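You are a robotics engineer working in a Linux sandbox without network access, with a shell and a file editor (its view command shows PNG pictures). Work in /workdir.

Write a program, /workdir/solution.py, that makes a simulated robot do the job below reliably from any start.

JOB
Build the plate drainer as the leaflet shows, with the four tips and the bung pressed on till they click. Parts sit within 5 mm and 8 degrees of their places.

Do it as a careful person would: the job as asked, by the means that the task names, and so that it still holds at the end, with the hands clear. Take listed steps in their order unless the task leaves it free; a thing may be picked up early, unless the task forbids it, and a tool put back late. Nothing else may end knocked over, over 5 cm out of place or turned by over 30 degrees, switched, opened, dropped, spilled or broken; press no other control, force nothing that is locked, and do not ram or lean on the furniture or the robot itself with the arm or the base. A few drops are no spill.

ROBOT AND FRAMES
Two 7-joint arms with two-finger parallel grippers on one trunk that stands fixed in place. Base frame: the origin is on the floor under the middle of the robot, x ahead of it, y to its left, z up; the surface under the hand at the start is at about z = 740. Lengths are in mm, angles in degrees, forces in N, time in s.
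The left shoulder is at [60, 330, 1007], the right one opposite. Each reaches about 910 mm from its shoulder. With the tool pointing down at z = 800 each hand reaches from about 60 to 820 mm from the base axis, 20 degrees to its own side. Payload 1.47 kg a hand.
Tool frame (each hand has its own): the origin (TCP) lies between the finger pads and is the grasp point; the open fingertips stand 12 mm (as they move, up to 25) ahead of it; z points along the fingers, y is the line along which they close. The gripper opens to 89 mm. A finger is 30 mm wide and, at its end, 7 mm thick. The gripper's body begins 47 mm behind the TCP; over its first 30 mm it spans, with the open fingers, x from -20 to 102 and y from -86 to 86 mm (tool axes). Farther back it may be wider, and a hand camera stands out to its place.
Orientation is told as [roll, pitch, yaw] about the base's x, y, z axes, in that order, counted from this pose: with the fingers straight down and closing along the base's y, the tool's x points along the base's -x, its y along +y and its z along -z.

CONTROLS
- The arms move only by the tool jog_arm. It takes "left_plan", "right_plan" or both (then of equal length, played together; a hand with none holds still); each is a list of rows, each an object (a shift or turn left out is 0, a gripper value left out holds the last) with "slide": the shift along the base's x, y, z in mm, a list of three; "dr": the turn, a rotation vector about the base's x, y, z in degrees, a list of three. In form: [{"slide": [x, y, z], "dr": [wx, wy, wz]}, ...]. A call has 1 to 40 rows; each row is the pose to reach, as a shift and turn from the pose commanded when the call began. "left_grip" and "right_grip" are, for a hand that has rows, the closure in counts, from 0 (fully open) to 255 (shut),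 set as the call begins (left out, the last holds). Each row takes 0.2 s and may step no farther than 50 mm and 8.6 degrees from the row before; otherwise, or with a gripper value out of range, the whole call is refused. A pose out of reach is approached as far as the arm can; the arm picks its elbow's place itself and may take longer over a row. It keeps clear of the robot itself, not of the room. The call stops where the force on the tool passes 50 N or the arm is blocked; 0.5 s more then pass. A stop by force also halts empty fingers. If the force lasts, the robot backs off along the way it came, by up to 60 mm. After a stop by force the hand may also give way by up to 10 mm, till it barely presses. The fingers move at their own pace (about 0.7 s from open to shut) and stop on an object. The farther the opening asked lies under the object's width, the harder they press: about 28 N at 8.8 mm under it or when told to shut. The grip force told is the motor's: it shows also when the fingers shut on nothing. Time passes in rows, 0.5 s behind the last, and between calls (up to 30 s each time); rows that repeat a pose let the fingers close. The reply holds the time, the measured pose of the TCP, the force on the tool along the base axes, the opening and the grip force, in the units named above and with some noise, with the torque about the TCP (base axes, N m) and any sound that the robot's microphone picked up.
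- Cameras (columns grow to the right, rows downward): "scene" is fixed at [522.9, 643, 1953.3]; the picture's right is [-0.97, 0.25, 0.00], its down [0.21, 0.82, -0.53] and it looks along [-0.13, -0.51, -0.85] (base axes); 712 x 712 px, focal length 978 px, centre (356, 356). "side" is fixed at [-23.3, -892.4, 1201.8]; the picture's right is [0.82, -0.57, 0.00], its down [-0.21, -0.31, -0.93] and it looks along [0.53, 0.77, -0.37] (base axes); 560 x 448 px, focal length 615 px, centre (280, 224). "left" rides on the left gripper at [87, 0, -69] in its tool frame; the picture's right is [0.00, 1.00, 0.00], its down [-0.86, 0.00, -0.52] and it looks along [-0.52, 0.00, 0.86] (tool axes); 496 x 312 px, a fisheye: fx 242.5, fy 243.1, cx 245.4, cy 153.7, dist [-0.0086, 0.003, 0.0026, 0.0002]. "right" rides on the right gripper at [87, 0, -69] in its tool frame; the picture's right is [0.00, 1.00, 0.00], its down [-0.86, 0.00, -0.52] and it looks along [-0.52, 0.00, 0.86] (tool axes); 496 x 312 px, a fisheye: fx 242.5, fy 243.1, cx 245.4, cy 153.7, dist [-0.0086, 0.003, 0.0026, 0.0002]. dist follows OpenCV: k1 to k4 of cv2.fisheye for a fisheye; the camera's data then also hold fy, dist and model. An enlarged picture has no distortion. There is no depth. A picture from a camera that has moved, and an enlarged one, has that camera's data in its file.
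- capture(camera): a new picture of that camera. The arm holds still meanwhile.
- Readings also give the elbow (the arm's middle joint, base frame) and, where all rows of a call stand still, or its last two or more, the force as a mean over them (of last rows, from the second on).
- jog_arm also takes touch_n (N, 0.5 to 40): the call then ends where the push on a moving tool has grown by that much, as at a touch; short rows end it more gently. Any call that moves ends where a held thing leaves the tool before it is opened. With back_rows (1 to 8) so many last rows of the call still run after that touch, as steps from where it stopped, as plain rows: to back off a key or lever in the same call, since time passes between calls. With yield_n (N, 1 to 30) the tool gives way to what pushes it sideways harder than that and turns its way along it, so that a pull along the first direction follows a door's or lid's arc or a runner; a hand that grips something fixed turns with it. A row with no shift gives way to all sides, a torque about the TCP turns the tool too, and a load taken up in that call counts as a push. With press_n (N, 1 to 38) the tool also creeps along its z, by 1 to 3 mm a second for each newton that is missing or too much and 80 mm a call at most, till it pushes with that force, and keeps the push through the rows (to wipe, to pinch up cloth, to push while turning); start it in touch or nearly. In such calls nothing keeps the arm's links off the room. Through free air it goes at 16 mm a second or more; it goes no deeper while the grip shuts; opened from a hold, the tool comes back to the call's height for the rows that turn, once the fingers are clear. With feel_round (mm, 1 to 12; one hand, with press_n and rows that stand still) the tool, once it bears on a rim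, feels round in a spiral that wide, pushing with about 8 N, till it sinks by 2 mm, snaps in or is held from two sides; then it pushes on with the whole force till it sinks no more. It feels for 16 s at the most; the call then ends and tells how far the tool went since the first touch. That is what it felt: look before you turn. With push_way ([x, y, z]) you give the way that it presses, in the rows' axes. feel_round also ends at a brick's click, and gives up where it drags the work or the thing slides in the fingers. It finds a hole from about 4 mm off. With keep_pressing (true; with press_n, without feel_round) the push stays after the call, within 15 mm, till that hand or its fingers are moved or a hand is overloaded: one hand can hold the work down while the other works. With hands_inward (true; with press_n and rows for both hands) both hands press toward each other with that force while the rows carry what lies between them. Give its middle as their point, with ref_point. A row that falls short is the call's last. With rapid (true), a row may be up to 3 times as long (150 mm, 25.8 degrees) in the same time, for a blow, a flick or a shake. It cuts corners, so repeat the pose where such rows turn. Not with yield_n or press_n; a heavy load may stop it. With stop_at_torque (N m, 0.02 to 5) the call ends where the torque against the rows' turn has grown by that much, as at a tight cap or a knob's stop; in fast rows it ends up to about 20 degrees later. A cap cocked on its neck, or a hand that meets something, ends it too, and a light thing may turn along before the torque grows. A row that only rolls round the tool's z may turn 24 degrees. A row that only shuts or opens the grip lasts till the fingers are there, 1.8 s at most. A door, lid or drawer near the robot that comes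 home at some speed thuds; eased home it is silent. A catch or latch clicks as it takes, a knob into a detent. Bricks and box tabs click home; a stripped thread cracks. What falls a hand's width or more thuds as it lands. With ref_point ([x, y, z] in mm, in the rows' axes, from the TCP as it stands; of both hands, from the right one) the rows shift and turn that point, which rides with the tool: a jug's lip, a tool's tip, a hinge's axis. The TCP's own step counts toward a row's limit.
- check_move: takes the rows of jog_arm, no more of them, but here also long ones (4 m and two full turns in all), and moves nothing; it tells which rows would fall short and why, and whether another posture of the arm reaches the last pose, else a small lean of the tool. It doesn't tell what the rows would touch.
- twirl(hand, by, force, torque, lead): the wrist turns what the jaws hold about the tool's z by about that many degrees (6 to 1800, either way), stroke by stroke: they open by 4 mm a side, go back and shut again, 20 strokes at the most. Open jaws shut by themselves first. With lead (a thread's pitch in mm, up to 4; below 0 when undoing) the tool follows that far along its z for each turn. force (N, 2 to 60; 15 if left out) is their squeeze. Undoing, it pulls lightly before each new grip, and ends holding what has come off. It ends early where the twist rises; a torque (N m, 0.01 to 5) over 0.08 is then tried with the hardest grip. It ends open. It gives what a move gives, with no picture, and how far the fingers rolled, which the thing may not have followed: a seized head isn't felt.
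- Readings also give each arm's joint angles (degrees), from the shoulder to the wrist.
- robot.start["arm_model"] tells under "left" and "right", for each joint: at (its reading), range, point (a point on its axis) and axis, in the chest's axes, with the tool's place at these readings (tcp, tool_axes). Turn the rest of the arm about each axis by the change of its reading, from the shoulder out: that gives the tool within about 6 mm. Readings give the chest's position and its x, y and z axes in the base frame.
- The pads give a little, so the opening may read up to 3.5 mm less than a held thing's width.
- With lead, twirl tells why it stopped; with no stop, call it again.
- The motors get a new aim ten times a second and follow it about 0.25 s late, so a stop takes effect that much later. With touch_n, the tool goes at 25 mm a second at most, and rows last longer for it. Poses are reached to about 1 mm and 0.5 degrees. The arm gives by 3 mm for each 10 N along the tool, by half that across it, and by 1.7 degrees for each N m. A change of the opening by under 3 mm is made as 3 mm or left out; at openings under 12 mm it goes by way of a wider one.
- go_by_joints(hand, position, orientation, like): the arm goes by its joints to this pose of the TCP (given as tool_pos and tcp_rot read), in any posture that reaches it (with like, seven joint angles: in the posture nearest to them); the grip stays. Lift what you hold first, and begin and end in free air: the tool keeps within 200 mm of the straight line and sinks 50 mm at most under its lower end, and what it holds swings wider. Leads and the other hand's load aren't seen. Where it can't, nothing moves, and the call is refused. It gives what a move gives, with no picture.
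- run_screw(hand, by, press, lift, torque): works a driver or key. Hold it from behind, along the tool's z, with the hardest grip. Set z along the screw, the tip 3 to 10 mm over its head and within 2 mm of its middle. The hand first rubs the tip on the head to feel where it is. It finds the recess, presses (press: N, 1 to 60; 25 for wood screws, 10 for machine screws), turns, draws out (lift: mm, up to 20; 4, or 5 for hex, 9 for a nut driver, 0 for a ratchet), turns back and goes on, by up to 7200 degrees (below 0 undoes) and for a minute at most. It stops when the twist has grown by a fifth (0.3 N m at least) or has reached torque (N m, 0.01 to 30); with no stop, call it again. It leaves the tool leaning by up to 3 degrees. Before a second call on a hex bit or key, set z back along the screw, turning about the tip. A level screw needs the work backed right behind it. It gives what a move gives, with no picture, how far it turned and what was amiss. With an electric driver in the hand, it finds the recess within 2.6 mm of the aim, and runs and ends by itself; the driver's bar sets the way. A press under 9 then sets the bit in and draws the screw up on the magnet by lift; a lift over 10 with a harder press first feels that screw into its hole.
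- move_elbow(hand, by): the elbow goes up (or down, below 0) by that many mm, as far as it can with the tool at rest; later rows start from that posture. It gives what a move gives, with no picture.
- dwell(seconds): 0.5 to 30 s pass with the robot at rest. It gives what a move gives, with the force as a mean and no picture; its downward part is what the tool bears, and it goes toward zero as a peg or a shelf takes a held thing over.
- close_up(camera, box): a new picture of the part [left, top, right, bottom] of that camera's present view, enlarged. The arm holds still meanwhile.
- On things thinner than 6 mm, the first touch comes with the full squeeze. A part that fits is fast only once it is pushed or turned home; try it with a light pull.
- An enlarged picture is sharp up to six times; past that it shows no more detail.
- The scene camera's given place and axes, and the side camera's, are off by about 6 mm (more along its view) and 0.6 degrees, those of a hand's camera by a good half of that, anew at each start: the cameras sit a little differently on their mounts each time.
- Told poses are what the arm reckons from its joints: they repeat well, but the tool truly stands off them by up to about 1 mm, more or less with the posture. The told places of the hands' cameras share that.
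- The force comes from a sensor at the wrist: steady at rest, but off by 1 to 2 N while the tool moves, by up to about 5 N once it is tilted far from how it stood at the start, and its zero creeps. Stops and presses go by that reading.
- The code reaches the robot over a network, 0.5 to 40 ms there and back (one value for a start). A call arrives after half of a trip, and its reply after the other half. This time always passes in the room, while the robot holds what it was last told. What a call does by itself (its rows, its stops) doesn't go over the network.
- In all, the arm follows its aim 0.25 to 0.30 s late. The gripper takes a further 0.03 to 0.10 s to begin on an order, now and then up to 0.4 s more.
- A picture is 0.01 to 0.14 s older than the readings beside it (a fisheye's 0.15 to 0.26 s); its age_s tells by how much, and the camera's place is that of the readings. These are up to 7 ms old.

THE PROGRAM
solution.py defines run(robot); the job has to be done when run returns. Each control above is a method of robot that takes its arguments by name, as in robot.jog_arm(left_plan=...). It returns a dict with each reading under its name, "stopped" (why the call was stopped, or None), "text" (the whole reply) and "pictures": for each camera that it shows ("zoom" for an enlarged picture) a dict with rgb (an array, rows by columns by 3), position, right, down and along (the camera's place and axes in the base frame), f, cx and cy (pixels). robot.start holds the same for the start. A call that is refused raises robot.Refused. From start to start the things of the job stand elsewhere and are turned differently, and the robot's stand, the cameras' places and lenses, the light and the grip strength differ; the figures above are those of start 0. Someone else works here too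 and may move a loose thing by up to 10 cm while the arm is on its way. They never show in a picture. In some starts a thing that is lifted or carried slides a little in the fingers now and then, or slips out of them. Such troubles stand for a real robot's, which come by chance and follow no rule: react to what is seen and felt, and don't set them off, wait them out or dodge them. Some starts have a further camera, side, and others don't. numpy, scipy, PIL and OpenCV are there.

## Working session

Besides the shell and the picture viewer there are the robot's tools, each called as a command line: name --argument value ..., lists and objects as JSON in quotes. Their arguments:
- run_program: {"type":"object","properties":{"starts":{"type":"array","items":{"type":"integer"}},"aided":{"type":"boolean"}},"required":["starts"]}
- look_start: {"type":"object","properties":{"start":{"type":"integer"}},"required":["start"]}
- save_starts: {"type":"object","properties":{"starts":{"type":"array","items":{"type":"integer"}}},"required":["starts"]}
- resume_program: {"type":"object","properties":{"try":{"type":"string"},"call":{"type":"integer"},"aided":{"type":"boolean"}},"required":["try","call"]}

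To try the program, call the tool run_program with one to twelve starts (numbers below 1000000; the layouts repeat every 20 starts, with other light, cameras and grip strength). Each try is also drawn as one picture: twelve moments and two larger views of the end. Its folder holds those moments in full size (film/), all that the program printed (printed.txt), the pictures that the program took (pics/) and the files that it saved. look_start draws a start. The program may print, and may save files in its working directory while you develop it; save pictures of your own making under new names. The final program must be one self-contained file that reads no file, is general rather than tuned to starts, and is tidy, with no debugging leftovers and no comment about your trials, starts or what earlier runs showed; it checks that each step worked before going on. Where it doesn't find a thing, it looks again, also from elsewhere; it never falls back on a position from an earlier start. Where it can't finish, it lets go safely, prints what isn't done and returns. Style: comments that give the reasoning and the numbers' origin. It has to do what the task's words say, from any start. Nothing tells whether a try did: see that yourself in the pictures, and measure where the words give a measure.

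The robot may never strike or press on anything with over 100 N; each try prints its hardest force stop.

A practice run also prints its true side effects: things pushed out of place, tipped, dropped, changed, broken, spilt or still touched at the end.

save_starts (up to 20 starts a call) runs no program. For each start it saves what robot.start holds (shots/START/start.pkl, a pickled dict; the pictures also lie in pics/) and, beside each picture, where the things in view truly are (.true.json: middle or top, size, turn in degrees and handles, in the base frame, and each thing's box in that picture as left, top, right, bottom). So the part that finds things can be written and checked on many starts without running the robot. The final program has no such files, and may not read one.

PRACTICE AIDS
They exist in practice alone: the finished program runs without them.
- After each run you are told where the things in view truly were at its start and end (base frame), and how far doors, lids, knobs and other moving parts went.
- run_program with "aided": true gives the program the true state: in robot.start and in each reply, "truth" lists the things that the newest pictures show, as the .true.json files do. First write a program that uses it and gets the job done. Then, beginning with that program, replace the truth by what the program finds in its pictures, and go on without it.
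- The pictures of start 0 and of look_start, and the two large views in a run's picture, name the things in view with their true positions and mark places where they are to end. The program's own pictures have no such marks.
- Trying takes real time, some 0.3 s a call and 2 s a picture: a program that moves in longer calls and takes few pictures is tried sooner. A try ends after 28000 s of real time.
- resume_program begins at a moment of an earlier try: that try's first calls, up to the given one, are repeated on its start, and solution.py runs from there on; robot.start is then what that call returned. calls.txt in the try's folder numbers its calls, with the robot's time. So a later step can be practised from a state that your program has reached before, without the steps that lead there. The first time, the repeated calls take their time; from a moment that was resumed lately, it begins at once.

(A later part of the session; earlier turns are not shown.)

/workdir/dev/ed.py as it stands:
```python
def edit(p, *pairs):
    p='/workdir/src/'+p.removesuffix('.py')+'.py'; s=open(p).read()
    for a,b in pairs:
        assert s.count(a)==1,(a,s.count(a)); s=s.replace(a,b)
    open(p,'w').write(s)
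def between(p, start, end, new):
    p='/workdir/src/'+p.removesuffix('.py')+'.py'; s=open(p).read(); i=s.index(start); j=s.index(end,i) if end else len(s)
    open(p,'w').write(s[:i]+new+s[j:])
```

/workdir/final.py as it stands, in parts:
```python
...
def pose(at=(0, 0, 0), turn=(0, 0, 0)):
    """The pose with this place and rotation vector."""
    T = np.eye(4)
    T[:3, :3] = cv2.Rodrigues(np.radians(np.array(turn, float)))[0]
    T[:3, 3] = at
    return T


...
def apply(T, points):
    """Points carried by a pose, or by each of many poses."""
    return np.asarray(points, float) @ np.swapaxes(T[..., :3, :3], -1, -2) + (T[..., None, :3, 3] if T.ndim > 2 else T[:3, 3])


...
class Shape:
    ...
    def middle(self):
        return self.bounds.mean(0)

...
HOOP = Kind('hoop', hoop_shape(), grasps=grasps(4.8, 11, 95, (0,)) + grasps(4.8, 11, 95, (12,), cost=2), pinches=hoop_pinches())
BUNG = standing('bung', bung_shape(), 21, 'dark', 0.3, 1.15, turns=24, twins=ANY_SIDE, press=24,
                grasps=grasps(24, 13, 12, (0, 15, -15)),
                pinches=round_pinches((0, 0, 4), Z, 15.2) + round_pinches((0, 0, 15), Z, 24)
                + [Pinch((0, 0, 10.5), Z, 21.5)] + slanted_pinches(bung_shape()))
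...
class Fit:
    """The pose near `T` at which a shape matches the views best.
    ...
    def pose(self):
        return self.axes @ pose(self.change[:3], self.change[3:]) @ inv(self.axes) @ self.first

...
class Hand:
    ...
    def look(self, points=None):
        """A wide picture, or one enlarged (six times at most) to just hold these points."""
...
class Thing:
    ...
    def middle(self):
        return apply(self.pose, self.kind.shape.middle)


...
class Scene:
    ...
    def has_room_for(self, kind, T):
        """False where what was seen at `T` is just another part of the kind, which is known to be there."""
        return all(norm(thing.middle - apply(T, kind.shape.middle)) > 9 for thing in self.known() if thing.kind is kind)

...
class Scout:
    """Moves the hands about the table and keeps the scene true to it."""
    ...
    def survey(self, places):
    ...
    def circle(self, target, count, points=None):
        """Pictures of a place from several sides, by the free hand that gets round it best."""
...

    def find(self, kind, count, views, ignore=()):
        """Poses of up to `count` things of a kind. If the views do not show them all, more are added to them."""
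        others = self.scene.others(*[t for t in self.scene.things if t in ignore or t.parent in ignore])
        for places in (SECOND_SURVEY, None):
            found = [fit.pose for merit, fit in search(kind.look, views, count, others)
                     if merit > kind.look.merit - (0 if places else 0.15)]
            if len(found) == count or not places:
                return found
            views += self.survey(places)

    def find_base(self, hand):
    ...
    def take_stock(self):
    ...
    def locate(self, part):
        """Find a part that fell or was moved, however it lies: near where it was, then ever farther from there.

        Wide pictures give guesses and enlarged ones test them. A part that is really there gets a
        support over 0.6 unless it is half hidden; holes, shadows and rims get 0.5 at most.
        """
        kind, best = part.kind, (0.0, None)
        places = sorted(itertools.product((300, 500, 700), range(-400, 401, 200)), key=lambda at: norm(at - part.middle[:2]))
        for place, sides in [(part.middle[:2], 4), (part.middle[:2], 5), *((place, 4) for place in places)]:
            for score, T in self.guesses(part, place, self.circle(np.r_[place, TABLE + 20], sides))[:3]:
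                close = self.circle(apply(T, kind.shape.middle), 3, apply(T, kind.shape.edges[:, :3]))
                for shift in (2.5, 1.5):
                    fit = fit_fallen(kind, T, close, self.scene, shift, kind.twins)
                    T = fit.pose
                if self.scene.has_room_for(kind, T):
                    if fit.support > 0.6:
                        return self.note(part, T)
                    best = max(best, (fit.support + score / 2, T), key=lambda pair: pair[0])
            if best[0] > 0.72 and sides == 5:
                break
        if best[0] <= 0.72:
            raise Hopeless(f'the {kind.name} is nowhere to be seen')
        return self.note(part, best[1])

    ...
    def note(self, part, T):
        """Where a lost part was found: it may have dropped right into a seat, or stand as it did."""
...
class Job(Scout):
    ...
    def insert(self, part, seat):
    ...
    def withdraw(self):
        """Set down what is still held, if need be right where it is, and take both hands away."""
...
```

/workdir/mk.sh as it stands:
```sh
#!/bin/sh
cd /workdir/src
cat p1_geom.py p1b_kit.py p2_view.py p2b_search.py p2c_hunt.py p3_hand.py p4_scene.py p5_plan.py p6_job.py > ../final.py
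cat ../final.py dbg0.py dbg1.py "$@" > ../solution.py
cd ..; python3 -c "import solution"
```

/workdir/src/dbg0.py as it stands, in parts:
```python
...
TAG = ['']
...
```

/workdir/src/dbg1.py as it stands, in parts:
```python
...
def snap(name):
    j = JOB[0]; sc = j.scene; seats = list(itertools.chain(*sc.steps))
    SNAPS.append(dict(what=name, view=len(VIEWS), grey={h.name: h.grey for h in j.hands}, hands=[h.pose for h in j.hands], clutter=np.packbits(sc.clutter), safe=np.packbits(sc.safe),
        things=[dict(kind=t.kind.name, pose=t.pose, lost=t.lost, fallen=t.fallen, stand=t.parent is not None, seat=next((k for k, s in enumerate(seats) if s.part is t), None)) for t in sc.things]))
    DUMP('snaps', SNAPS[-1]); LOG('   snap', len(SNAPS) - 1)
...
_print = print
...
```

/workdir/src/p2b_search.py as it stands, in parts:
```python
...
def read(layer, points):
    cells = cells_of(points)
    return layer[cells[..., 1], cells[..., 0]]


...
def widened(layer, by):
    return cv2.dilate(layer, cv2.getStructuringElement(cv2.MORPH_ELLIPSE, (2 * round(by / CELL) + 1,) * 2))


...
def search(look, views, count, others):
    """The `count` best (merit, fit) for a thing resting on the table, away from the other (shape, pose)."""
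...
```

View /workdir/tmp/a.png

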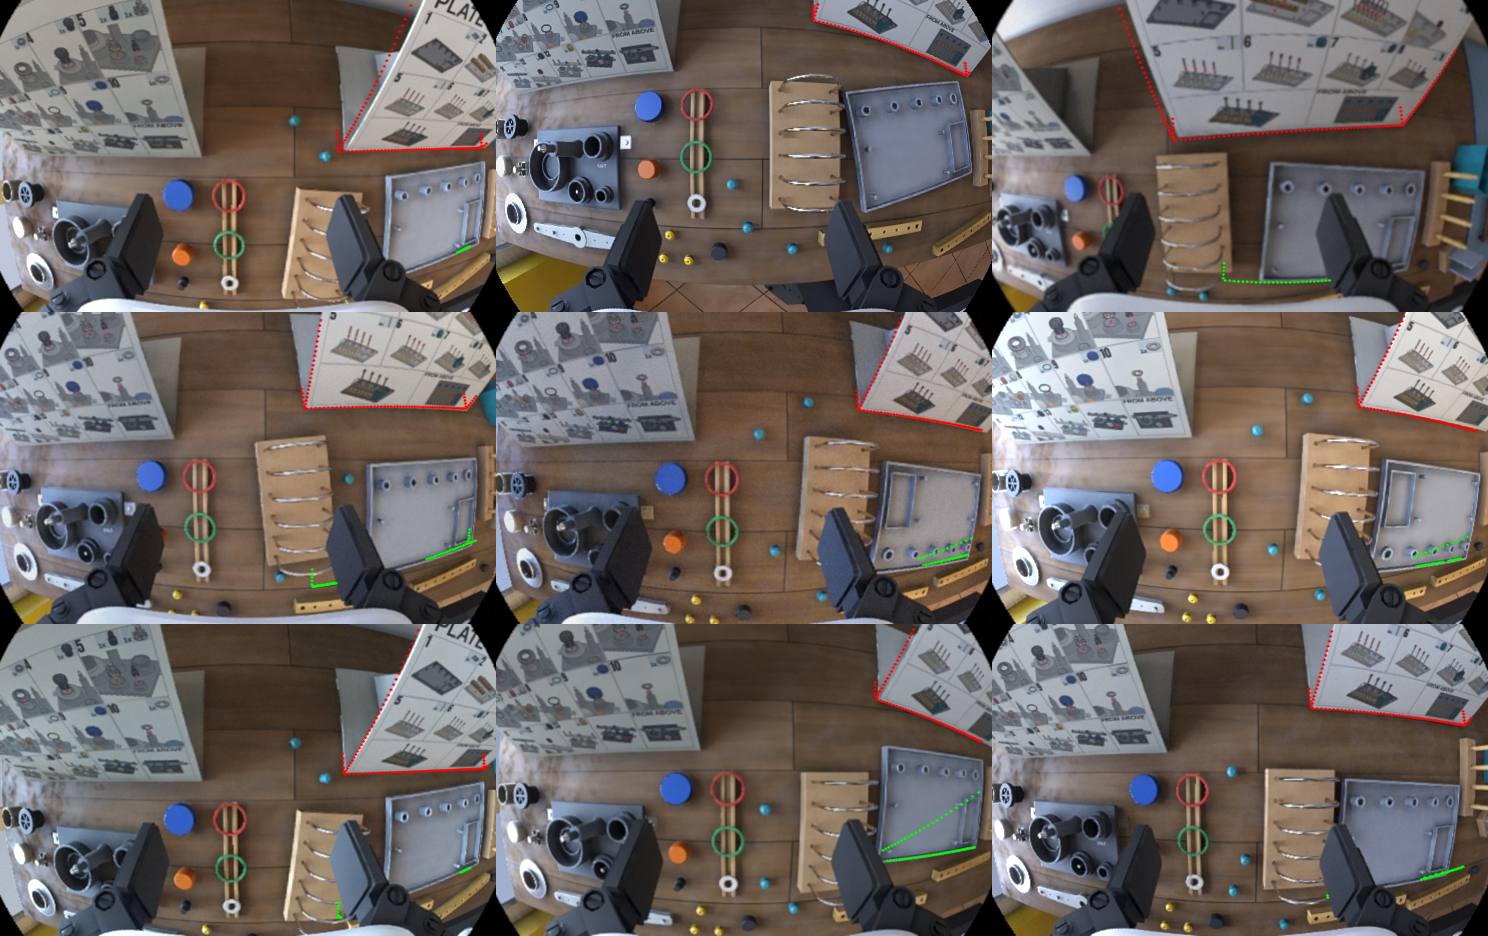

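```bash
cd /workdir; cat > src/e_bung.py <<'E'
def _find(self, kind, count, views, ignore=(), _old=Scout.find):
    if kind is not BUNG: return _old(self, kind, count, views, ignore)
    others = self.scene.others()
    R = search(kind.look, views, 3, others)
    for m, g in R:
        if g.pose[0, 3] > 600 and g.pose[1, 3] > 350: continue
        TAG[0] = 'cand'
        close = self.circle(apply(g.pose, kind.shape.middle), 3, apply(g.pose, kind.shape.edges[:, :3]))
        f = Fit(kind.shape, g.pose, close, (2.5, 2.5, 0.6, 0.15, 0.15, 0), others=others)
        _print('%.2f %d %d: %.2f n%d' % (m, g.pose[0, 3], g.pose[1, 3], f.support, len(close)))
    return [R[0][1].pose]
Scout.find = _find
def run(robot):
    job = Job(robot)
    job.take_stock(); snap('x')
    job.withdraw()
E
./mk.sh e_bung.py
```

```text
(no output)
```

run_program --starts '[3,43,63,83,32,46,49,40]'

```text
start 3: the program ran to its end; ended at 172 s after 111 calls; force stops 0; side effects: none; picture: runs/027_start3/film.png
truly, at the start (base frame, mm): drip base middle [521.0, -76.0, 754.0], turned -92.0 degrees; hoop rail middle [320.0, 47.0, 751.0], turned -91.0 degrees; hoop rail middle [371.0, -199.0, 751.0], turned 93.0 degrees; plate hoop middle [400.0, 179.0, 798.0], turned 0.0 degrees; plate hoop middle [434.0, 179.0, 798.0], turned 0.0 degrees; plate hoop middle [468.0, 180.0, 798.0], turned 0.0 degrees; plate hoop middle [502.0, 180.0, 798.0], turned 0.0 degrees; plate hoop middle [536.0, 180.0, 798.0], turned 0.0 degrees; plate hoop middle [570.0, 180.0, 798.0], turned 0.0 degrees; glass prong middle [448.0, -285.0, 801.0], turned -96.0 degrees; glass prong middle [491.0, -290.0, 801.0], turned -96.0 degrees; glass prong middle [535.0, -295.0, 801.0], turned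 -96.0 degrees; glass prong middle [579.0, -300.0, 801.0], turned -96.0 degrees; cutlery holder middle [555.0, -378.0, 784.0], turned -95.0 degrees; cutlery divider middle [429.0, -396.0, 795.0], turned -99.0 degrees; cutlery divider middle [465.0, -402.0, 795.0], turned -99.0 degrees
truly, at the end (base frame, mm): drip base middle [521.0, -76.0, 754.0], turned -92.0 degrees; hoop rail middle [320.0, 47.0, 751.0], turned -91.0 degrees; hoop rail middle [371.0, -199.0, 751.0], turned 93.0 degrees; plate hoop middle [400.0, 179.0, 798.0], turned 0.0 degrees; plate hoop middle [434.0, 179.0, 798.0], turned 0.0 degrees; plate hoop middle [468.0, 180.0, 798.0], turned 0.0 degrees; plate hoop middle [502.0, 180.0, 798.0], turned 0.0 degrees; plate hoop middle [536.0, 180.0, 798.0], turned 0.0 degrees; plate hoop middle [570.0, 180.0, 798.0], turned 0.0 degrees; glass prong middle [448.0, -285.0, 801.0], turned -96.0 degrees; glass prong middle [491.0, -290.0, 801.0], turned -96.0 degrees; glass prong middle [535.0, -295.0, 801.0], turned -96.0 degrees; glass prong middle [579.0, -300.0, 801.0], turned -96.0 degrees; cutlery holder middle [555.0, -378.0, 784.0], turned -95.0 degrees; cutlery divider middle [429.0, -396.0, 795.0], turned -99.0 degrees; cutlery divider middle [465.0, -402.0, 795.0], turned -99.0 degrees
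0.80 399 353: 0.29 n3
0.78 543 -443: 0.72 n3
0.67 397 442: 0.17 n3

start 43: the program ran to its end; ended at 166 s after 111 calls; force stops 0; side effects: none; picture: runs/027_start43/film.png
truly, at the start (base frame, mm): drip base middle [521.0, -76.0, 754.0], turned -92.0 degrees; hoop rail middle [320.0, 47.0, 751.0], turned -91.0 degrees; hoop rail middle [371.0, -199.0, 751.0], turned 93.0 degrees; plate hoop middle [400.0, 179.0, 798.0], turned 0.0 degrees; plate hoop middle [434.0, 179.0, 798.0], turned 0.0 degrees; plate hoop middle [468.0, 180.0, 798.0], turned 0.0 degrees; plate hoop middle [502.0, 180.0, 798.0], turned 0.0 degrees; plate hoop middle [536.0, 180.0, 798.0], turned 0.0 degrees; plate hoop middle [570.0, 180.0, 798.0], turned 0.0 degrees; glass prong middle [448.0, -285.0, 801.0], turned -96.0 degrees; glass prong middle [491.0, -290.0, 801.0], turned -96.0 degrees; glass prong middle [535.0, -295.0, 801.0], turned -96.0 degrees; glass prong middle [579.0, -300.0, 801.0], turned -96.0 degrees; cutlery holder middle [555.0, -378.0, 784.0], turned -95.0 degrees; cutlery divider middle [429.0, -396.0, 795.0], turned -99.0 degrees; cutlery divider middle [465.0, -402.0, 795.0], turned -99.0 degrees
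truly, at the end (base frame, mm): drip base middle [521.0, -76.0, 754.0], turned -92.0 degrees; hoop rail middle [320.0, 47.0, 751.0], turned -91.0 degrees; hoop rail middle [371.0, -199.0, 751.0], turned 93.0 degrees; plate hoop middle [400.0, 179.0, 798.0], turned 0.0 degrees; plate hoop middle [434.0, 179.0, 798.0], turned 0.0 degrees; plate hoop middle [468.0, 180.0, 798.0], turned 0.0 degrees; plate hoop middle [502.0, 180.0, 798.0], turned 0.0 degrees; plate hoop middle [536.0, 180.0, 798.0], turned 0.0 degrees; plate hoop middle [570.0, 180.0, 798.0], turned 0.0 degrees; glass prong middle [448.0, -285.0, 801.0], turned -96.0 degrees; glass prong middle [491.0, -290.0, 801.0], turned -96.0 degrees; glass prong middle [535.0, -295.0, 801.0], turned -96.0 degrees; glass prong middle [579.0, -300.0, 801.0], turned -96.0 degrees; cutlery holder middle [555.0, -378.0, 784.0], turned -95.0 degrees; cutlery divider middle [429.0, -396.0, 795.0], turned -99.0 degrees; cutlery divider middle [465.0, -402.0, 795.0], turned -99.0 degrees
0.95 545 -444: 0.79 n3
0.80 399 352: 0.27 n3
0.65 398 441: 0.19 n3

start 63: the program ran to its end; ended at 181 s after 113 calls; force stops 0; side effects: none; picture: runs/027_start63/film.png
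truly, at the start (base frame, mm): drip base middle [521.0, -76.0, 754.0], turned -92.0 degrees; hoop rail middle [320.0, 47.0, 751.0], turned -91.0 degrees; hoop rail middle [371.0, -199.0, 751.0], turned 93.0 degrees; plate hoop middle [400.0, 179.0, 798.0], turned 0.0 degrees; plate hoop middle [434.0, 179.0, 798.0], turned 0.0 degrees; plate hoop middle [468.0, 180.0, 798.0], turned 0.0 degrees; plate hoop middle [502.0, 180.0, 798.0], turned 0.0 degrees; plate hoop middle [536.0, 180.0, 798.0], turned 0.0 degrees; plate hoop middle [570.0, 180.0, 798.0], turned 0.0 degrees; glass prong middle [448.0, -285.0, 801.0], turned -96.0 degrees; glass prong middle [491.0, -290.0, 801.0], turned -96.0 degrees; glass prong middle [535.0, -295.0, 801.0], turned -96.0 degrees; glass prong middle [579.0, -300.0, 801.0], turned -96.0 degrees; cutlery holder middle [555.0, -378.0, 784.0], turned -95.0 degrees; cutlery divider middle [429.0, -396.0, 795.0], turned -99.0 degrees; cutlery divider middle [465.0, -402.0, 795.0], turned -99.0 degrees
truly, at the end (base frame, mm): drip base middle [521.0, -76.0, 754.0], turned -92.0 degrees; hoop rail middle [320.0, 47.0, 751.0], turned -91.0 degrees; hoop rail middle [371.0, -199.0, 751.0], turned 93.0 degrees; plate hoop middle [400.0, 179.0, 798.0], turned 0.0 degrees; plate hoop middle [434.0, 179.0, 798.0], turned 0.0 degrees; plate hoop middle [468.0, 180.0, 798.0], turned 0.0 degrees; plate hoop middle [502.0, 180.0, 798.0], turned 0.0 degrees; plate hoop middle [536.0, 180.0, 798.0], turned 0.0 degrees; plate hoop middle [570.0, 180.0, 798.0], turned 0.0 degrees; glass prong middle [448.0, -285.0, 801.0], turned -96.0 degrees; glass prong middle [491.0, -290.0, 801.0], turned -96.0 degrees; glass prong middle [535.0, -295.0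, 801.0], turned -96.0 degrees; glass prong middle [579.0, -300.0, 801.0], turned -96.0 degrees; cutlery holder middle [555.0, -378.0, 784.0], turned -95.0 degrees; cutlery divider middle [429.0, -396.0, 795.0], turned -99.0 degrees; cutlery divider middle [465.0, -402.0, 795.0], turned -99.0 degrees
1.14 544 -442: 0.76 n3
0.77 315 317: 0.57 n3
0.75 400 352: 0.25 n3

start 83: the program ran to its end; ended at 169 s after 111 calls; force stops 0; side effects: none; picture: runs/027_start83/film.png
truly, at the start (base frame, mm): drip base middle [521.0, -76.0, 754.0], turned -92.0 degrees; hoop rail middle [320.0, 47.0, 751.0], turned -91.0 degrees; hoop rail middle [371.0, -199.0, 751.0], turned 93.0 degrees; plate hoop middle [400.0, 179.0, 798.0], turned 0.0 degrees; plate hoop middle [434.0, 179.0, 798.0], turned 0.0 degrees; plate hoop middle [468.0, 180.0, 798.0], turned 0.0 degrees; plate hoop middle [502.0, 180.0, 798.0], turned 0.0 degrees; plate hoop middle [536.0, 180.0, 798.0], turned 0.0 degrees; plate hoop middle [570.0, 180.0, 798.0], turned 0.0 degrees; glass prong middle [448.0, -285.0, 801.0], turned -96.0 degrees; glass prong middle [491.0, -290.0, 801.0], turned -96.0 degrees; glass prong middle [535.0, -295.0, 801.0], turned -96.0 degrees; glass prong middle [579.0, -300.0, 801.0], turned -96.0 degrees; cutlery holder middle [555.0, -378.0, 784.0], turned -95.0 degrees; cutlery divider middle [429.0, -396.0, 795.0], turned -99.0 degrees; cutlery divider middle [465.0, -402.0, 795.0], turned -99.0 degrees
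truly, at the end (base frame, mm): drip base middle [521.0, -76.0, 754.0], turned -92.0 degrees; hoop rail middle [320.0, 47.0, 751.0], turned -91.0 degrees; hoop rail middle [371.0, -199.0, 751.0], turned 93.0 degrees; plate hoop middle [400.0, 179.0, 798.0], turned 0.0 degrees; plate hoop middle [434.0, 179.0, 798.0], turned 0.0 degrees; plate hoop middle [468.0, 180.0, 798.0], turned 0.0 degrees; plate hoop middle [502.0, 180.0, 798.0], turned 0.0 degrees; plate hoop middle [536.0, 180.0, 798.0], turned 0.0 degrees; plate hoop middle [570.0, 180.0, 798.0], turned 0.0 degrees; glass prong middle [448.0, -285.0, 801.0], turned -96.0 degrees; glass prong middle [491.0, -290.0, 801.0], turned -96.0 degrees; glass prong middle [535.0, -295.0, 801.0], turned -96.0 degrees; glass prong middle [579.0, -300.0, 801.0], turned -96.0 degrees; cutlery holder middle [555.0, -378.0, 784.0], turned -95.0 degrees; cutlery divider middle [429.0, -396.0, 795.0], turned -99.0 degrees; cutlery divider middle [465.0, -402.0, 795.0], turned -99.0 degrees
0.91 546 -444: 0.83 n3
0.83 399 353: 0.28 n3
0.76 310 598: 0.22 n3

start 32: the program ran to its end; ended at 150 s after 98 calls; force stops 0; side effects: none; picture: runs/027_start32/film.png
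truly, at the start (base frame, mm): drip base middle [593.0, -40.0, 754.0], turned -90.0 degrees; hoop rail middle [433.0, 83.0, 751.0], turned -96.0 degrees; hoop rail middle [412.0, -255.0, 751.0], turned -91.0 degrees; plate hoop middle [555.0, 289.0, 798.0], turned -10.0 degrees; plate hoop middle [588.0, 283.0, 798.0], turned -10.0 degrees; plate hoop middle [622.0, 277.0, 798.0], turned -10.0 degrees; plate hoop middle [655.0, 272.0, 798.0], turned -10.0 degrees; plate hoop middle [689.0, 266.0, 798.0], turned -10.0 degrees; plate hoop middle [722.0, 260.0, 798.0], turned -10.0 degrees; glass prong middle [512.0, -244.0, 801.0], turned -90.0 degrees; glass prong middle [556.0, -245.0, 801.0], turned -90.0 degrees; glass prong middle [600.0, -245.0, 801.0], turned -90.0 degrees; glass prong middle [644.0, -245.0, 801.0], turned -90.0 degrees; cutlery holder middle [673.0, -353.0, 784.0], turned 142.0 degrees; cutlery divider middle [545.0, -332.0, 795.0], turned -63.0 degrees; cutlery divider middle [577.0, -316.0, 795.0], turned -63.0 degrees
truly, at the end (base frame, mm): drip base middle [593.0, -40.0, 754.0], turned -90.0 degrees; hoop rail middle [433.0, 83.0, 751.0], turned -96.0 degrees; hoop rail middle [412.0, -255.0, 751.0], turned -91.0 degrees; plate hoop middle [555.0, 289.0, 798.0], turned -10.0 degrees; plate hoop middle [588.0, 283.0, 798.0], turned -10.0 degrees; plate hoop middle [622.0, 277.0, 798.0], turned -10.0 degrees; plate hoop middle [655.0, 272.0, 798.0], turned -10.0 degrees; plate hoop middle [689.0, 266.0, 798.0], turned -10.0 degrees; plate hoop middle [722.0, 260.0, 798.0], turned -10.0 degrees; glass prong middle [512.0, -244.0, 801.0], turned -90.0 degrees; glass prong middle [556.0, -245.0, 801.0], turned -90.0 degrees; glass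 prong middle [600.0, -245.0, 801.0], turned -90.0 degrees; glass prong middle [644.0, -245.0, 801.0], turned -90.0 degrees; cutlery holder middle [673.0, -353.0, 784.0], turned 142.0 degrees; cutlery divider middle [545.0, -332.0, 795.0], turned -63.0 degrees; cutlery divider middle [577.0, -316.0, 795.0], turned -63.0 degrees
1.16 452 -106: 0.79 n3
0.60 494 484: 0.23 n3

start 46: the program ran to its end; ended at 164 s after 107 calls; force stops 0; side effects: none; picture: runs/027_start46/film.png
truly, at the start (base frame, mm): drip base middle [467.0, -6.0, 754.0], turned -92.0 degrees; hoop rail middle [323.0, 86.0, 751.0], turned -88.0 degrees; hoop rail middle [314.0, -157.0, 751.0], turned -84.0 degrees; plate hoop middle [408.0, 230.0, 798.0], turned 0.0 degrees; plate hoop middle [442.0, 230.0, 798.0], turned 0.0 degrees; plate hoop middle [476.0, 230.0, 798.0], turned 0.0 degrees; plate hoop middle [510.0, 230.0, 798.0], turned 0.0 degrees; plate hoop middle [544.0, 230.0, 798.0], turned 0.0 degrees; plate hoop middle [578.0, 230.0, 798.0], turned 0.0 degrees; glass prong middle [518.0, -207.0, 801.0], turned -93.0 degrees; glass prong middle [562.0, -209.0, 801.0], turned -93.0 degrees; glass prong middle [606.0, -212.0, 801.0], turned -93.0 degrees; glass prong middle [650.0, -214.0, 801.0], turned -93.0 degrees; cutlery holder middle [618.0, -345.0, 784.0], turned 86.0 degrees; cutlery divider middle [456.0, -336.0, 795.0], turned -56.0 degrees; cutlery divider middle [486.0, -316.0, 795.0], turned -56.0 degrees
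truly, at the end (base frame, mm): drip base middle [467.0, -6.0, 754.0], turned -92.0 degrees; hoop rail middle [323.0, 86.0, 751.0], turned -88.0 degrees; hoop rail middle [314.0, -157.0, 751.0], turned -84.0 degrees; plate hoop middle [408.0, 230.0, 798.0], turned 0.0 degrees; plate hoop middle [442.0, 230.0, 798.0], turned 0.0 degrees; plate hoop middle [476.0, 230.0, 798.0], turned 0.0 degrees; plate hoop middle [510.0, 230.0, 798.0], turned 0.0 degrees; plate hoop middle [544.0, 230.0, 798.0], turned 0.0 degrees; plate hoop middle [578.0, 230.0, 798.0], turned 0.0 degrees; glass prong middle [518.0, -207.0, 801.0], turned -93.0 degrees; glass prong middle [562.0, -209.0, 801.0], turned -93.0 degrees; glass prong middle [606.0, -212.0, 801.0], turned -93.0 degrees; glass prong middle [650.0, -214.0, 801.0], turned -93.0 degrees; cutlery holder middle [618.0, -345.0, 784.0], turned 86.0 degrees; cutlery divider middle [456.0, -336.0, 795.0], turned -56.0 degrees; cutlery divider middle [486.0, -316.0, 795.0], turned -56.0 degrees
1.33 338 -303: 0.80 n3
0.79 398 401: 0.27 n3
0.71 396 489: 0.22 n3

start 49: the program ran to its end; ended at 167 s after 108 calls; force stops 0; side effects: none; picture: runs/027_start49/film.png
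truly, at the start (base frame, mm): drip base middle [482.0, -49.0, 754.0], turned -87.0 degrees; hoop rail middle [320.0, 128.0, 751.0], turned -91.0 degrees; hoop rail middle [327.0, -134.0, 751.0], turned -84.0 degrees; plate hoop middle [435.0, 239.0, 798.0], turned 6.0 degrees; plate hoop middle [468.0, 243.0, 798.0], turned 6.0 degrees; plate hoop middle [502.0, 247.0, 798.0], turned 6.0 degrees; plate hoop middle [536.0, 251.0, 798.0], turned 6.0 degrees; plate hoop middle [570.0, 254.0, 798.0], turned 6.0 degrees; plate hoop middle [603.0, 258.0, 798.0], turned 6.0 degrees; glass prong middle [470.0, -265.0, 801.0], turned -87.0 degrees; glass prong middle [514.0, -262.0, 801.0], turned -87.0 degrees; glass prong middle [558.0, -259.0, 801.0], turned -87.0 degrees; glass prong middle [602.0, -257.0, 801.0], turned -87.0 degrees; cutlery holder middle [739.0, -304.0, 784.0], turned -50.0 degrees; cutlery divider middle [433.0, -344.0, 795.0], turned -77.0 degrees; cutlery divider middle [468.0, -335.0, 795.0], turned -77.0 degrees
truly, at the end (base frame, mm): drip base middle [482.0, -49.0, 754.0], turned -87.0 degrees; hoop rail middle [320.0, 128.0, 751.0], turned -91.0 degrees; hoop rail middle [327.0, -134.0, 751.0], turned -84.0 degrees; plate hoop middle [435.0, 239.0, 798.0], turned 6.0 degrees; plate hoop middle [468.0, 243.0, 798.0], turned 6.0 degrees; plate hoop middle [502.0, 247.0, 798.0], turned 6.0 degrees; plate hoop middle [536.0, 251.0, 798.0], turned 6.0 degrees; plate hoop middle [570.0, 254.0, 798.0], turned 6.0 degrees; plate hoop middle [603.0, 258.0, 798.0], turned 6.0 degrees; glass prong middle [470.0, -265.0, 801.0], turned -87.0 degrees; glass prong middle [514.0, -262.0, 801.0], turned -87.0 degrees; glass prong middle [558.0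, -259.0, 801.0], turned -87.0 degrees; glass prong middle [602.0, -257.0, 801.0], turned -87.0 degrees; cutlery holder middle [739.0, -304.0, 784.0], turned -50.0 degrees; cutlery divider middle [433.0, -344.0, 795.0], turned -77.0 degrees; cutlery divider middle [468.0, -335.0, 795.0], turned -77.0 degrees
1.50 303 -314: 0.84 n3
0.77 398 402: 0.27 n3
0.59 245 -278: 0.19 n3

start 40: the program ran to its end; ended at 167 s after 112 calls; force stops 0; side effects: none; picture: runs/027_start40/film.png
truly, at the start (base frame, mm): drip base middle [445.0, -97.0, 754.0], turned -85.0 degrees; hoop rail middle [281.0, 15.0, 751.0], turned -87.0 degrees; hoop rail middle [266.0, -236.0, 751.0], turned 107.0 degrees; plate hoop middle [333.0, 203.0, 798.0], turned -5.0 degrees; plate hoop middle [366.0, 201.0, 798.0], turned -5.0 degrees; plate hoop middle [400.0, 198.0, 798.0], turned -5.0 degrees; plate hoop middle [434.0, 195.0, 798.0], turned -5.0 degrees; plate hoop middle [468.0, 192.0, 798.0], turned -5.0 degrees; plate hoop middle [502.0, 190.0, 798.0], turned -5.0 degrees; glass prong middle [387.0, -320.0, 801.0], turned -88.0 degrees; glass prong middle [431.0, -319.0, 801.0], turned -88.0 degrees; glass prong middle [474.0, -317.0, 801.0], turned -88.0 degrees; glass prong middle [518.0, -316.0, 801.0], turned -88.0 degrees; cutlery holder middle [628.0, -349.0, 784.0], turned -64.0 degrees; cutlery divider middle [447.0, -400.0, 795.0], turned -93.0 degrees; cutlery divider middle [483.0, -402.0, 795.0], turned -93.0 degrees
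truly, at the end (base frame, mm): drip base middle [445.0, -97.0, 754.0], turned -85.0 degrees; hoop rail middle [281.0, 15.0, 751.0], turned -87.0 degrees; hoop rail middle [266.0, -236.0, 751.0], turned 107.0 degrees; plate hoop middle [333.0, 203.0, 798.0], turned -5.0 degrees; plate hoop middle [366.0, 201.0, 798.0], turned -5.0 degrees; plate hoop middle [400.0, 198.0, 798.0], turned -5.0 degrees; plate hoop middle [434.0, 195.0, 798.0], turned -5.0 degrees; plate hoop middle [468.0, 192.0, 798.0], turned -5.0 degrees; plate hoop middle [502.0, 190.0, 798.0], turned -5.0 degrees; glass prong middle [387.0, -320.0, 801.0], turned -88.0 degrees; glass prong middle [431.0, -319.0, 801.0], turned -88.0 degrees; glass prong middle [474.0, -317.0, 801.0], turned -88.0 degrees; glass prong middle [518.0, -316.0, 801.0], turned -88.0 degrees; cutlery holder middle [628.0, -349.0, 784.0], turned -64.0 degrees; cutlery divider middle [447.0, -400.0, 795.0], turned -93.0 degrees; cutlery divider middle [483.0, -402.0, 795.0], turned -93.0 degrees
1.27 284 -381: 0.81 n3
0.68 259 597: 0.25 n3
0.64 264 321: 0.49 n3
```

```bash
cd /workdir; cat > tmp/edit.py <<'E'
import sys; sys.path.insert(0,'dev')
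from ed import *
edit('p6_job',
("""            found = [fit.pose for merit, fit in search(kind.look, views, count, others)
                     if merit > kind.look.merit - (0 if places else 0.15)]
            if len(found) == count or not places:
                return found
            views += self.survey(places)
""", """            if kind is BUNG:
                found = self.tell_bung(search(kind.look, views, 4, others))
            else:
                found = [fit.pose for merit, fit in search(kind.look, views, count, others)
                         if merit > kind.look.merit - (0 if places else 0.15)]
            if len(found) == count or not places:
                return found
            views += self.survey(places)

    def tell_bung(self, guesses):
        \"\"\"Other dark things of its size lie about, and in a shadow it is fainter than they are. In enlarged
        looks from three sides it gets a support over 0.7, a knurled nut of its width under 0.6.\"\"\"
        best = (0.63, [])
        for merit, guess in guesses:
            if best[0] < 0.7 and merit > BUNG.look.merit:
                close = self.close_looks(BUNG, guess.pose)
                fit = Fit(BUNG.shape, guess.pose, close, (2.5, 2.5, 0.6, 0.15, 0.15, 0), others=guess.others)
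                best = max(best, (fit.support, [fit.pose]), key=lambda pair: pair[0])
        return best[1]
"""),
("""    def find(self, kind, count, views, ignore=()):""",
"""    def close_looks(self, kind, T):
        return self.circle(apply(T, kind.shape.middle), 3, apply(T, kind.shape.edges[:, :3]))

    def find(self, kind, count, views, ignore=()):"""),
("""                close = self.circle(apply(T, kind.shape.middle), 3, apply(T, kind.shape.edges[:, :3]))
""", """                close = self.close_looks(kind, T)
"""),
("""        places = sorted(itertools.product((300, 500, 700), range(-400, 401, 200)), key=lambda at: norm(at - part.middle[:2]))
""", """        places = np.array(list(itertools.product((300, 500, 700), range(-400, 401, 200))))
        places = sorted(places[read(widened(self.scene.safe, 70), places) > 0], key=lambda at: norm(at - part.middle[:2]))
"""),
("""                if self.scene.has_room_for(kind, T):
                    if fit.support > 0.6:
                        return self.note(part, T)
                    best = max(best, (fit.support + score / 2, T), key=lambda pair: pair[0])
""", """                support = fit.support - 0.12 * read(self.scene.clutter, T[:3, 3])  # there it may well be a look-alike
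                if self.scene.has_room_for(kind, T):
                    if support > 0.6:
                        return self.note(part, T)
                    best = max(best, (support + score / 2, T), key=lambda pair: pair[0])
"""))
edit('p1b_kit', ("21, 'dark', 0.3, 1.15,", "21, 'dark', 0.3, 0.55,"))
E
python3 tmp/edit.py; grep -n "TROUBLE\|PRINT" runs/026_start0/log.txt | cut -c1-160; grep -n -B14 -A6 "did not arrive" runs/026_start0/log.txt | cut -c1-220 | head -60
```

```text
148:!! TROUBLE in insert test drop
149:PRINT Trying again: test drop.
240:!! TROUBLE in insert test drop
241:PRINT Trying again: test drop.
349:!! TROUBLE in insert test drop
350:PRINT Trying again: test drop.
514:!! TROUBLE in insert test drop
515:PRINT Trying again: test drop.
656:!! TROUBLE in insert test drop
657:PRINT Trying again: test drop.
917:!! TROUBLE in insert test drop
918:PRINT Trying again: test drop.
1036:!! TROUBLE in insert test drop
1037:PRINT Trying again: test drop.
1223:!! TROUBLE in insert the right hand did not arrive (out of reach)
1224:PRINT Trying again: the right hand did not arrive (out of reach).
1238:!! TROUBLE in insert the right hand did not arrive (out of reach)
1239:PRINT Trying again: the right hand did not arrive (out of reach).
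1455:PRINT The plate drainer is built.
1209-   r t1145.1 n2 [482.6, -402.0, 857.4] hd-93 ln0 miss [-0.2, 0.0, -0.0, -0.1, -0.0, -0.0] F [0.0, 0.0, 0.3] op 4.0 J[-84, 6, 75, 134, -8, 44, 90] P[366, 0, 43, -83]  
1210-== insert divider t=1145
1211-   r t1150.6 n21 [461.3, -317.8, 892.7] hd35 ln0 miss [-0.1, 0.6, 0.6, 0.0, -0.0, -0.1] F [0.2, -0.1, -0.1] op 4.0 J[-54, -12, 54, 137, 13, 50, -43] P[351, 0, 49, 33]  
1212-   r t1154.1 n15 [434.5, -214.8, 963.7] hd95 ln0 miss [0.2, -0.0, -0.7, -0.2, 0.3, 0.1] F [-0.2, 0.0, 0.0] op 4.0 J[-34, -22, 46, 132, 17, 64, -92] P[374, 0, 61, 77]  
1213-   look v220 right insert divider
1214-     fit base [220] sup 0.71 n 310 [0.4, 0.1, 0.2, -0.0, 0.0, -0.0]
1215-   look v221 right insert divider
1216-   look v222 right insert divider
1217-     fit holder [221, 222] sup 0.92 n 252 [0.1, 0.4, 0.0, -0.0, -0.0, -0.0]
1218-     fit divider [221, 222] sup 0.96 n 221 [0.7, -0.1, 0.2, -0.1, 0.7, -0.0]
1219-     fit divider [221, 222] sup 0.96 n 227 [2.0, -0.1, 2.0, -0.2, -0.4, -0.0]
1220-   r t1155.9 n3 [434.5, -215.4, 955.0] hd95 ln1 miss [0.2, -0.2, 0.1, 0.1, 0.1, 0.1] F [-0.1, 0.2, 0.1] op 4.0 J[-34, -21, 47, 132, 16, 63, -91] P[372, 0, 60, 76]  
1221-   r t1156.9 n2 [435.9, -214.9, 954.0] hd95 ln1 miss [0.5, 1.2, -3.9, -0.1, -0.2, -0.0] F [-0.9, 0.7, 7.2] op 4.0 J[-35, -20, 48, 132, 16, 62, -91] P[372, 1, 60, 76]  
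1222-   r t1157.8 n2 [436.6, -215.8, 954.1] hd95 ln1 miss [-0.4, 1.8, -4.0, -0.4, -0.4, 0.1] F [-0.6, 0.8, 14.0] op 4.0 J[-36, -21, 49, 133, 17, 62, -91] P[372, 1, 59, 76]  
1223:!! TROUBLE in insert the right hand did not arrive (out of reach)
1224:PRINT Trying again: the right hand did not arrive (out of reach).
1225-== insert divider t=1158
1226-   r t1160.1 n6 [432.1, -215.7, 955.3] hd95 ln1 miss [-0.1, -2.7, 7.8, 0.5, 0.2, -0.0] F [0.1, 0.1, 0.0] op 4.0 J[-36, -21, 48, 132, 17, 63, -92] P[372, 0, 60, 77]  
1227-   r t1161.1 n2 [434.9, -215.0, 962.9] hd95 ln1 miss [0.3, 0.1, 0.2, 0.5, 0.2, -0.0] F [0.0, 0.3, 0.0] op 4.0 J[-36, -21, 48, 131, 17, 64, -92] P[378, 0, 62, 77]  
1228-   look v223 right insert divider
1229-     fit base [223] sup 0.73 n 303 [-0.5, -0.4, 0.1, -0.0, 0.1, 0.3]
1230-   look v224 right insert divider
1231-   look v225 right insert divider
1232-     fit holder [224, 225] sup 0.89 n 256 [-0.3, -0.5, 0.0, 0.1, 0.0, -0.2]
1233-     fit divider [224, 225] sup 0.95 n 216 [-0.1, -0.0, -0.1, 0.2, -0.0, -0.1]
1234-     fit divider [224, 225] sup 0.96 n 222 [1.3, -0.0, 1.6, 0.1, -1.3, -0.1]
1235-   r t1162.8 n3 [434.8, -215.8, 954.2] hd95 ln1 miss [-0.0, 0.1, 0.7, 0.1, 0.1, 0.0] F [-0.2, 0.3, 0.2] op 4.0 J[-35, -21, 48, 133, 17, 62, -92] P[371, 0, 60, 77]  
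1236-   r t1163.8 n2 [435.7, -216.1, 954.4] hd95 ln1 miss [-0.5, 0.9, -4.5, -0.4, 0.1, 0.1] F [-0.7, 0.3, 7.0] op 4.0 J[-35, -21, 48, 133, 17, 62, -92] P[370, 0, 59, 76]  
1237-   r t1164.7 n2 [436.0, -215.0, 953.7] hd95 ln1 miss [0.6, 1.3, -3.8, -0.5, -0.4, 0.1] F [-0.2, 0.3, 13.4] op 4.0 J[-35, -21, 49, 133, 17, 62, -91] P[370, 1, 59, 76]  
1238:!! TROUBLE in insert the right hand did not arrive (out of reach)
1239:PRINT Trying again: the right hand did not arrive (out of reach).
1240-== set_down divider t=1165
1241-   r t1170.1 n21 [406.4, 111.9, 878.9] hd120 ln27 miss [3.6, -1.6, 7.0, 0.6, 0.5, -0.3] F [0.0, 0.3, 0.0] op 4.0 J[28, 43, 47, 83, -49, 89, -36] P[554, 23, 76, 50]  
1242-   r t1171.5 n4 [394.8, 123.9, 863.8] hd120 ln28 miss [0.5, -1.3, 0.1, 0.1, 0.2, 0.2] F [-0.3, 0.6, 0.4] op 4.0 J[30, 45, 47, 82, -51, 90, -33] P[556, 23, 76, 47]  
1243-   r t1173.0 n7 [395.5, 124.2, 856.9] hd120 ln28 miss [-3.9, -0.6, -7.9, 0.0, 0.2, 0.1] F [-0.4, -0.1, 0.8] op 4.0 J[30, 46, 47, 82, -51, 89, -33] P[555, 23, 75, 47] {'touch_n': 3} ['stopped in row 5 (right hand): t
1244-   r t1174.1 n2 [395.4, 124.2, 856.8] hd120 ln28 miss [0.1, -0.1, 0.1, 0.0, -0.0, 0.0] F [-0.3, 0.0, 0.4] op 16.1 J[30, 46, 47, 82, -51, 89, -33] P[555, 23, 75, 47]  
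1245-   r t1175.6 n5 [395.3, 123.9, 886.9] hd120 ln28 miss [-0.1, -0.3, -0.0, 0.0, -0.0, 0.0] F [-0.4, 0.1, 0.5] op 16.1 J[30, 44, 47, 81, -50, 92, -35] P[560, 23, 78, 49]  
```

```bash
cd /workdir; cat src/p3_hand.py; sed -n '/^def low_way/,$p' src/p4_scene.py
```

```text
# ---------------------------------------------------------------- the arms

class Hand:
    """One arm with its gripper and camera. `state` holds the newest readings and is shared by both."""

    def __init__(self, robot, name, state):
        self.robot, self.name, self.state = robot, name, state
        model = robot.start['arm_model'][name]
        self.shoulder = np.add(state['chest position'], model['point'][0])
        self.side = 1 if name == 'left' else -1
        self.rest = tool_pose((330, 500 * self.side, 1030), 30 * self.side)  # out of the other hand's way
        self.roll_sign = -np.sign(np.dot(model['axis'][6], model['tool_axes'][2]))
        picture = robot.start['pictures'].get(name) or robot.capture(camera=name)['pictures'][name]
        camera = pose(picture['position'])
        camera[:3, :3] = Rotation.from_matrix(np.transpose([picture[k] for k in ('right', 'down', 'along')])).as_matrix()
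        self.mount, self.lens, self.aim = inv(self.pose) @ camera, picture, self.pose
        self.grey = np.array([168, 174, 190])  # how the base's floor shows, till it has been measured
        self.knocks = 0

    @property
    def pose(self):
        T = pose(self.state[self.name + '_tool_pos'])
        T[:3, :3] = Rotation.from_euler('xyz', self.state[self.name + '_tcp_rot'], degrees=True).as_matrix() * (-1, 1, -1)
        return T

    @property
    def opening(self):
        return self.state[self.name + '_opening']

    @property
    def force(self):
        return np.array(self.state[self.name + '_ft_force'])

    @property
    def joints(self):
        return self.state[self.name + '_joint angles']

    @property
    def strained(self):
        """Joints 1 and 3 wind up against each other as the hand goes round and round, and the wrist may flip over."""
        return max(abs(self.joints[k]) for k in (0, 2, 4)) > 120 or self.joints[5] < 0

    def bearing(self, T):
        return np.degrees(np.arctan2(T[..., 1, 3] - self.shoulder[1], T[..., 0, 3] - self.shoulder[0]))

    def posture(self, T):
        """The stretch from shoulder to wrist, and the angles of joints 5 to 7 if the elbow is up.

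        By the arm model the upper arm is 298 mm long and the forearm 351 mm, with its axis 13 degrees
        steeper than that line; the wrist lies 247 mm behind the TCP and 76 mm off the tool's axis.
        """
        x, z = T[..., :3, 0], T[..., :3, 2]
        behind = T[..., :3, 3] - 247 * z - self.shoulder
        forearm = unit(behind) - 0.7 * Z
        for _ in range(3):
            hinge = unit(np.cross(forearm, z))
            wrist = behind - 76 * np.cross(z, hinge)
            stretch, level = norm(wrist, axis=-1), unit(wrist * (1, 1, 0))
            pitch = np.arcsin(wrist[..., 2] / stretch) - np.radians(13) \
                - np.arccos(np.minimum((351 ** 2 + stretch ** 2 - 298 ** 2) / (2 * 351 * stretch), 1))
            forearm = level * np.cos(pitch)[..., None] + Z * np.sin(pitch)[..., None]
        roll = np.degrees(np.arctan2((x * hinge).sum(-1), (x * np.cross(z, hinge)).sum(-1)))
        return stretch, angle_between(hinge, np.cross(Z, level)), angle_between(forearm, z), roll

    def roll(self, T):
        return self.posture(T)[3]

    def effort(self, T):
        """A cost that grows toward the ends of the arm's reach (139 to 649 mm to the wrist) and of the wrist's turns.
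        With joint 6 straight the wrist would flip over."""
        stretch, swivel, bend, roll = self.posture(T)
        body, tilt = T[..., :2, 3] - 120 * T[..., :2, 2], tilt_of(T @ DOWN)
        apart = norm(body - self.shoulder[:2] * (1, -1), axis=-1)  # the other shoulder is in the way within 200 mm
        excesses = (stretch - 560) / 35, (330 - stretch) / 45, (300 - apart) / 40, (swivel - 65) / 20, (42 - bend) / 12, (bend - 115) / 12
        cost = sum(np.maximum(excess, 0) ** 2 for excess in excesses) + (roll / 105) ** 4 + (tilt / 55) ** 4
        possible = (165 < stretch) & (stretch < 636) & (apart > 220) & (swivel < 105) & (bend > 12) & (abs(roll) < 150) & (tilt < 95)
        return np.where(possible, cost, np.inf)

    def within_reach(self, T):
        """The pose, drawn toward the shoulder as far as need be."""
        T = T.copy()
        for _ in range(60):
            if self.posture(T)[0] > 628:
                T[:2, 3] += 0.015 * (self.shoulder - T[:3, 3])[:2]
        return T

    def call(self, control, **arguments):
        try:
            return getattr(self.robot, control)(**arguments)
        except self.robot.Refused as refusal:
            raise Trouble(f'{control} was refused: {refusal}') from None

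    def plan_for(self, rows):
        plan, last = [], np.zeros(3)
        for T in rows:
            turn = twist(T @ inv(self.aim))[3:]
            last = min(turn, turn - 360 * unit(turn), key=lambda vector: norm(vector - last))  # on past half a turn
            plan.append({'slide': (T[:3, 3] - self.aim[:3, 3]).tolist(), 'dr': last.tolist()})
        return {self.name + '_plan': plan}

    def play(self, rows, opening=None, **options):
        """One jog through these tool poses. Returns why it stopped, or None."""
        if opening is not None:
            options[self.name + '_grip'] = int(np.clip(round(255 * (1 - opening / 89.3)), 0, 255))
        self.state.update(self.call('jog_arm', **self.plan_for(rows), **options))
        # Rows count from the commanded pose, which is not told. Joint friction keeps the tool up to
        # 0.5 mm off it, either way; taking over half of each miss corrects that without hunting.
        miss = twist(inv(rows[-1]) @ self.pose)
        astray = self.state['stopped'] or 'press_n' in options or norm(miss) > 2.5
        self.aim = self.pose if astray else rows[-1] @ pose(miss[:3] / 2, miss[3:] / 2)
        if 'passed its limit' in (self.state['stopped'] or ''):
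            self.knocks += 1
            if self.knocks > 1:
                raise Hopeless(f'the {self.name} hand keeps running into something')
        return self.state['stopped']

    def numbers(self, goals):
        """Place, tilt and heading of the present aim and of each goal. Between these the tool moves evenly;
        the headings are counted on so that the wrist turns the way that its range allows."""
        poses = np.array([self.aim, *goals])
        near = self.bearing(poses) + np.r_[self.roll_sign * self.joints[6], self.roll(poses[1:])]
        headings = near + wrap(yaw_of(poses @ DOWN) - near)
        return np.array([np.r_[T[:3, 3], twist(flat(0, 0, 0, -yaw) @ T @ DOWN)[3:], yaw] for T, yaw in zip(poses, headings)])

    @staticmethod
    def pose_of(numbers):
        return flat(*numbers[:3], numbers[6]) @ pose(turn=numbers[3:6]) @ DOWN

    def rows_along(self, numbers, step, turn=8):
        """Evenly spaced rows along a line through the numbers, from behind the first to the last."""
        steps = np.diff(numbers, axis=0)
        counts = np.r_[0, np.cumsum(np.maximum(norm(steps[:, :3], axis=1) / step, norm(steps[:, 3:], axis=1) / turn) + 1e-6)]
        at = np.linspace(0, counts[-1], int(counts[-1]) + 2)[1:]
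        return [self.pose_of(row) for row in np.transpose([np.interp(at, counts, column) for column in numbers.T])]

    def rows(self, goals, step, turn=8):
        """Through the goals in straight lines. The arm lags, so a repeated row keeps each corner."""
        numbers = self.numbers(goals)
        return [T for k, goal in enumerate(goals) for T in self.rows_along(numbers[k:k + 2], step, turn) + [goal]]

    def can_follow(self, rows):
        """From its present posture; a check takes 40 rows at most."""
        return 'fall short' not in self.call('check_move', **self.plan_for(rows[::-1 - len(rows) // 40][::-1]))['text']

    def missed(self, T):
        return norm(self.pose[:3, 3] - T[:3, 3])

    def follow(self, rows, opening=None, **options):
        """Returns why it stopped, or None."""
        for k in range(0, len(rows), 21):  # 21 rows turn by less than 180 degrees
            if self.play(rows[k:k + 21], opening, **options):
                return self.state['stopped']
            if self.missed(rows[k:k + 21][-1]) > 20:
                return 'out of reach'
        return None

    def move(self, *goals, step=45.0, **options):
        return self.follow(self.rows(goals, step), **options)

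    def travel(self, *goals, rows=None, step=45.0, **options):
        """A move through free air, which has to arrive."""
        stopped = self.follow(rows or self.rows(goals, step), **options)
        if not stopped and self.missed(goals[-1]) > 4:
            stopped = self.move(goals[-1], step=step)
        if stopped or self.missed(goals[-1]) > 4:
            raise Trouble(f'the {self.name} hand did not arrive ({stopped or "out of reach"})')

    def unwind(self):
        """To its place of rest by the joints, into the posture that has the elbow up and all joints near mid range."""
        if self.aim[2, 3] < self.rest[2, 3] - 20:  # the tool may sink by 50 mm on the way
            self.move(raised(self.aim, self.rest[2, 3] - self.aim[2, 3]))
        angles = Rotation.from_matrix(self.rest[:3, :3] * (-1, 1, -1)).as_euler('xyz', degrees=True)
        with contextlib.suppress(Trouble):  # where it finds no way, nothing moves
            self.state.update(self.call('go_by_joints', hand=self.name, position=self.rest[:3, 3].tolist(),
                                        orientation=angles.tolist(), like=[-30, -30, 0, 135, 0, 75, 0]))
            self.aim = self.pose
        if self.missed(self.rest) > 20:
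            raise Trouble(f'the {self.name} hand cannot get back to its place of rest')

    def grip(self, opening):
        self.play([self.aim] * 2, opening)

    def look(self, points=None):
        """A wide picture, or one enlarged (six times at most) to just hold these points."""
        if points is None:
            return View(self, self.call('capture', camera=self.name)['pictures'][self.name])
        wide = View(self, self.lens)
        pixels = np.clip(wide.project(points), 0, wide.size)
        half = np.clip(np.ptp(pixels, axis=0).max() / 2 + 12, wide.size[0] / 12, wide.size[1] / 2)
        middle = np.clip((pixels.min(0) + pixels.max(0)) / 2, half, wide.size - half)
        box = [int(v) for v in (*(middle - half), *(middle + half))]
        return View(self, self.call('close_up', camera=self.name, box=box)['pictures']['zoom'])
def low_way(scene, hand, part, goal):
    """Rows that carry a part to `goal` 15 mm above all that is on the way.

    Of many curves it takes the one that is short, low and clear of bad places, so that a part that
    slips out does not fall far and can be picked up again.
    """
    ends, share = hand.numbers([goal]), np.linspace(0, 1, 41)[:, None]
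    numbers = ends[0] + ramp(share, 0.15, 0.85) * (ends[1] - ends[0])
    bends = np.random.default_rng(0).normal(size=(2, 240, 1, 2)) * np.linspace(0, 220, 240)[:, None, None]
    poses = np.tile([hand.pose_of(row) for row in numbers], (240, 1, 1, 1))
    poses[..., :2, 3] = ends[0, :2] + share * (ends[1] - ends[0])[:2] + 3 * share * (1 - share) * ((1 - share) * bends[0] + share * bends[1])
    poses[..., 2, 3] += 15 + lift_needed(widened(scene.terrain(part), 12), apply(poses, bulk_of(hand, part)))
    poses[..., 2, 3] = maximum_filter1d(poses[..., 2, 3], 5)  # the arm cuts corners
    carried = apply(poses @ part.local, part.kind.shape.boxes[[0, -1]].reshape(-1, 3))
    weight = 1 + (carried[..., 2].min(-1) - TABLE) / 50 + read(scene.risk(part), carried.mean(-2)) + np.minimum(hand.effort(poses), 200) / 4
    best = poses[(weight[:, 1:] * norm(np.diff(poses[..., :3, 3], axis=1), axis=2)).sum(1).argmin()]
    numbers[:, :3] = best[:, :3, 3]
    numbers[:3, 2], numbers[-3:, 2] = np.maximum(numbers[:3, 2], ends[0, 2]), np.maximum(numbers[-3:, 2], ends[1, 2])
    return (hand.rows_along(np.array([ends[0], numbers[0]]), 12) + [hand.pose_of(numbers[0])] + hand.rows_along(numbers, 22)
            + [hand.pose_of(numbers[-1])] + hand.rows_along(np.array([numbers[-1], ends[1]]), 18) + [goal])
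```

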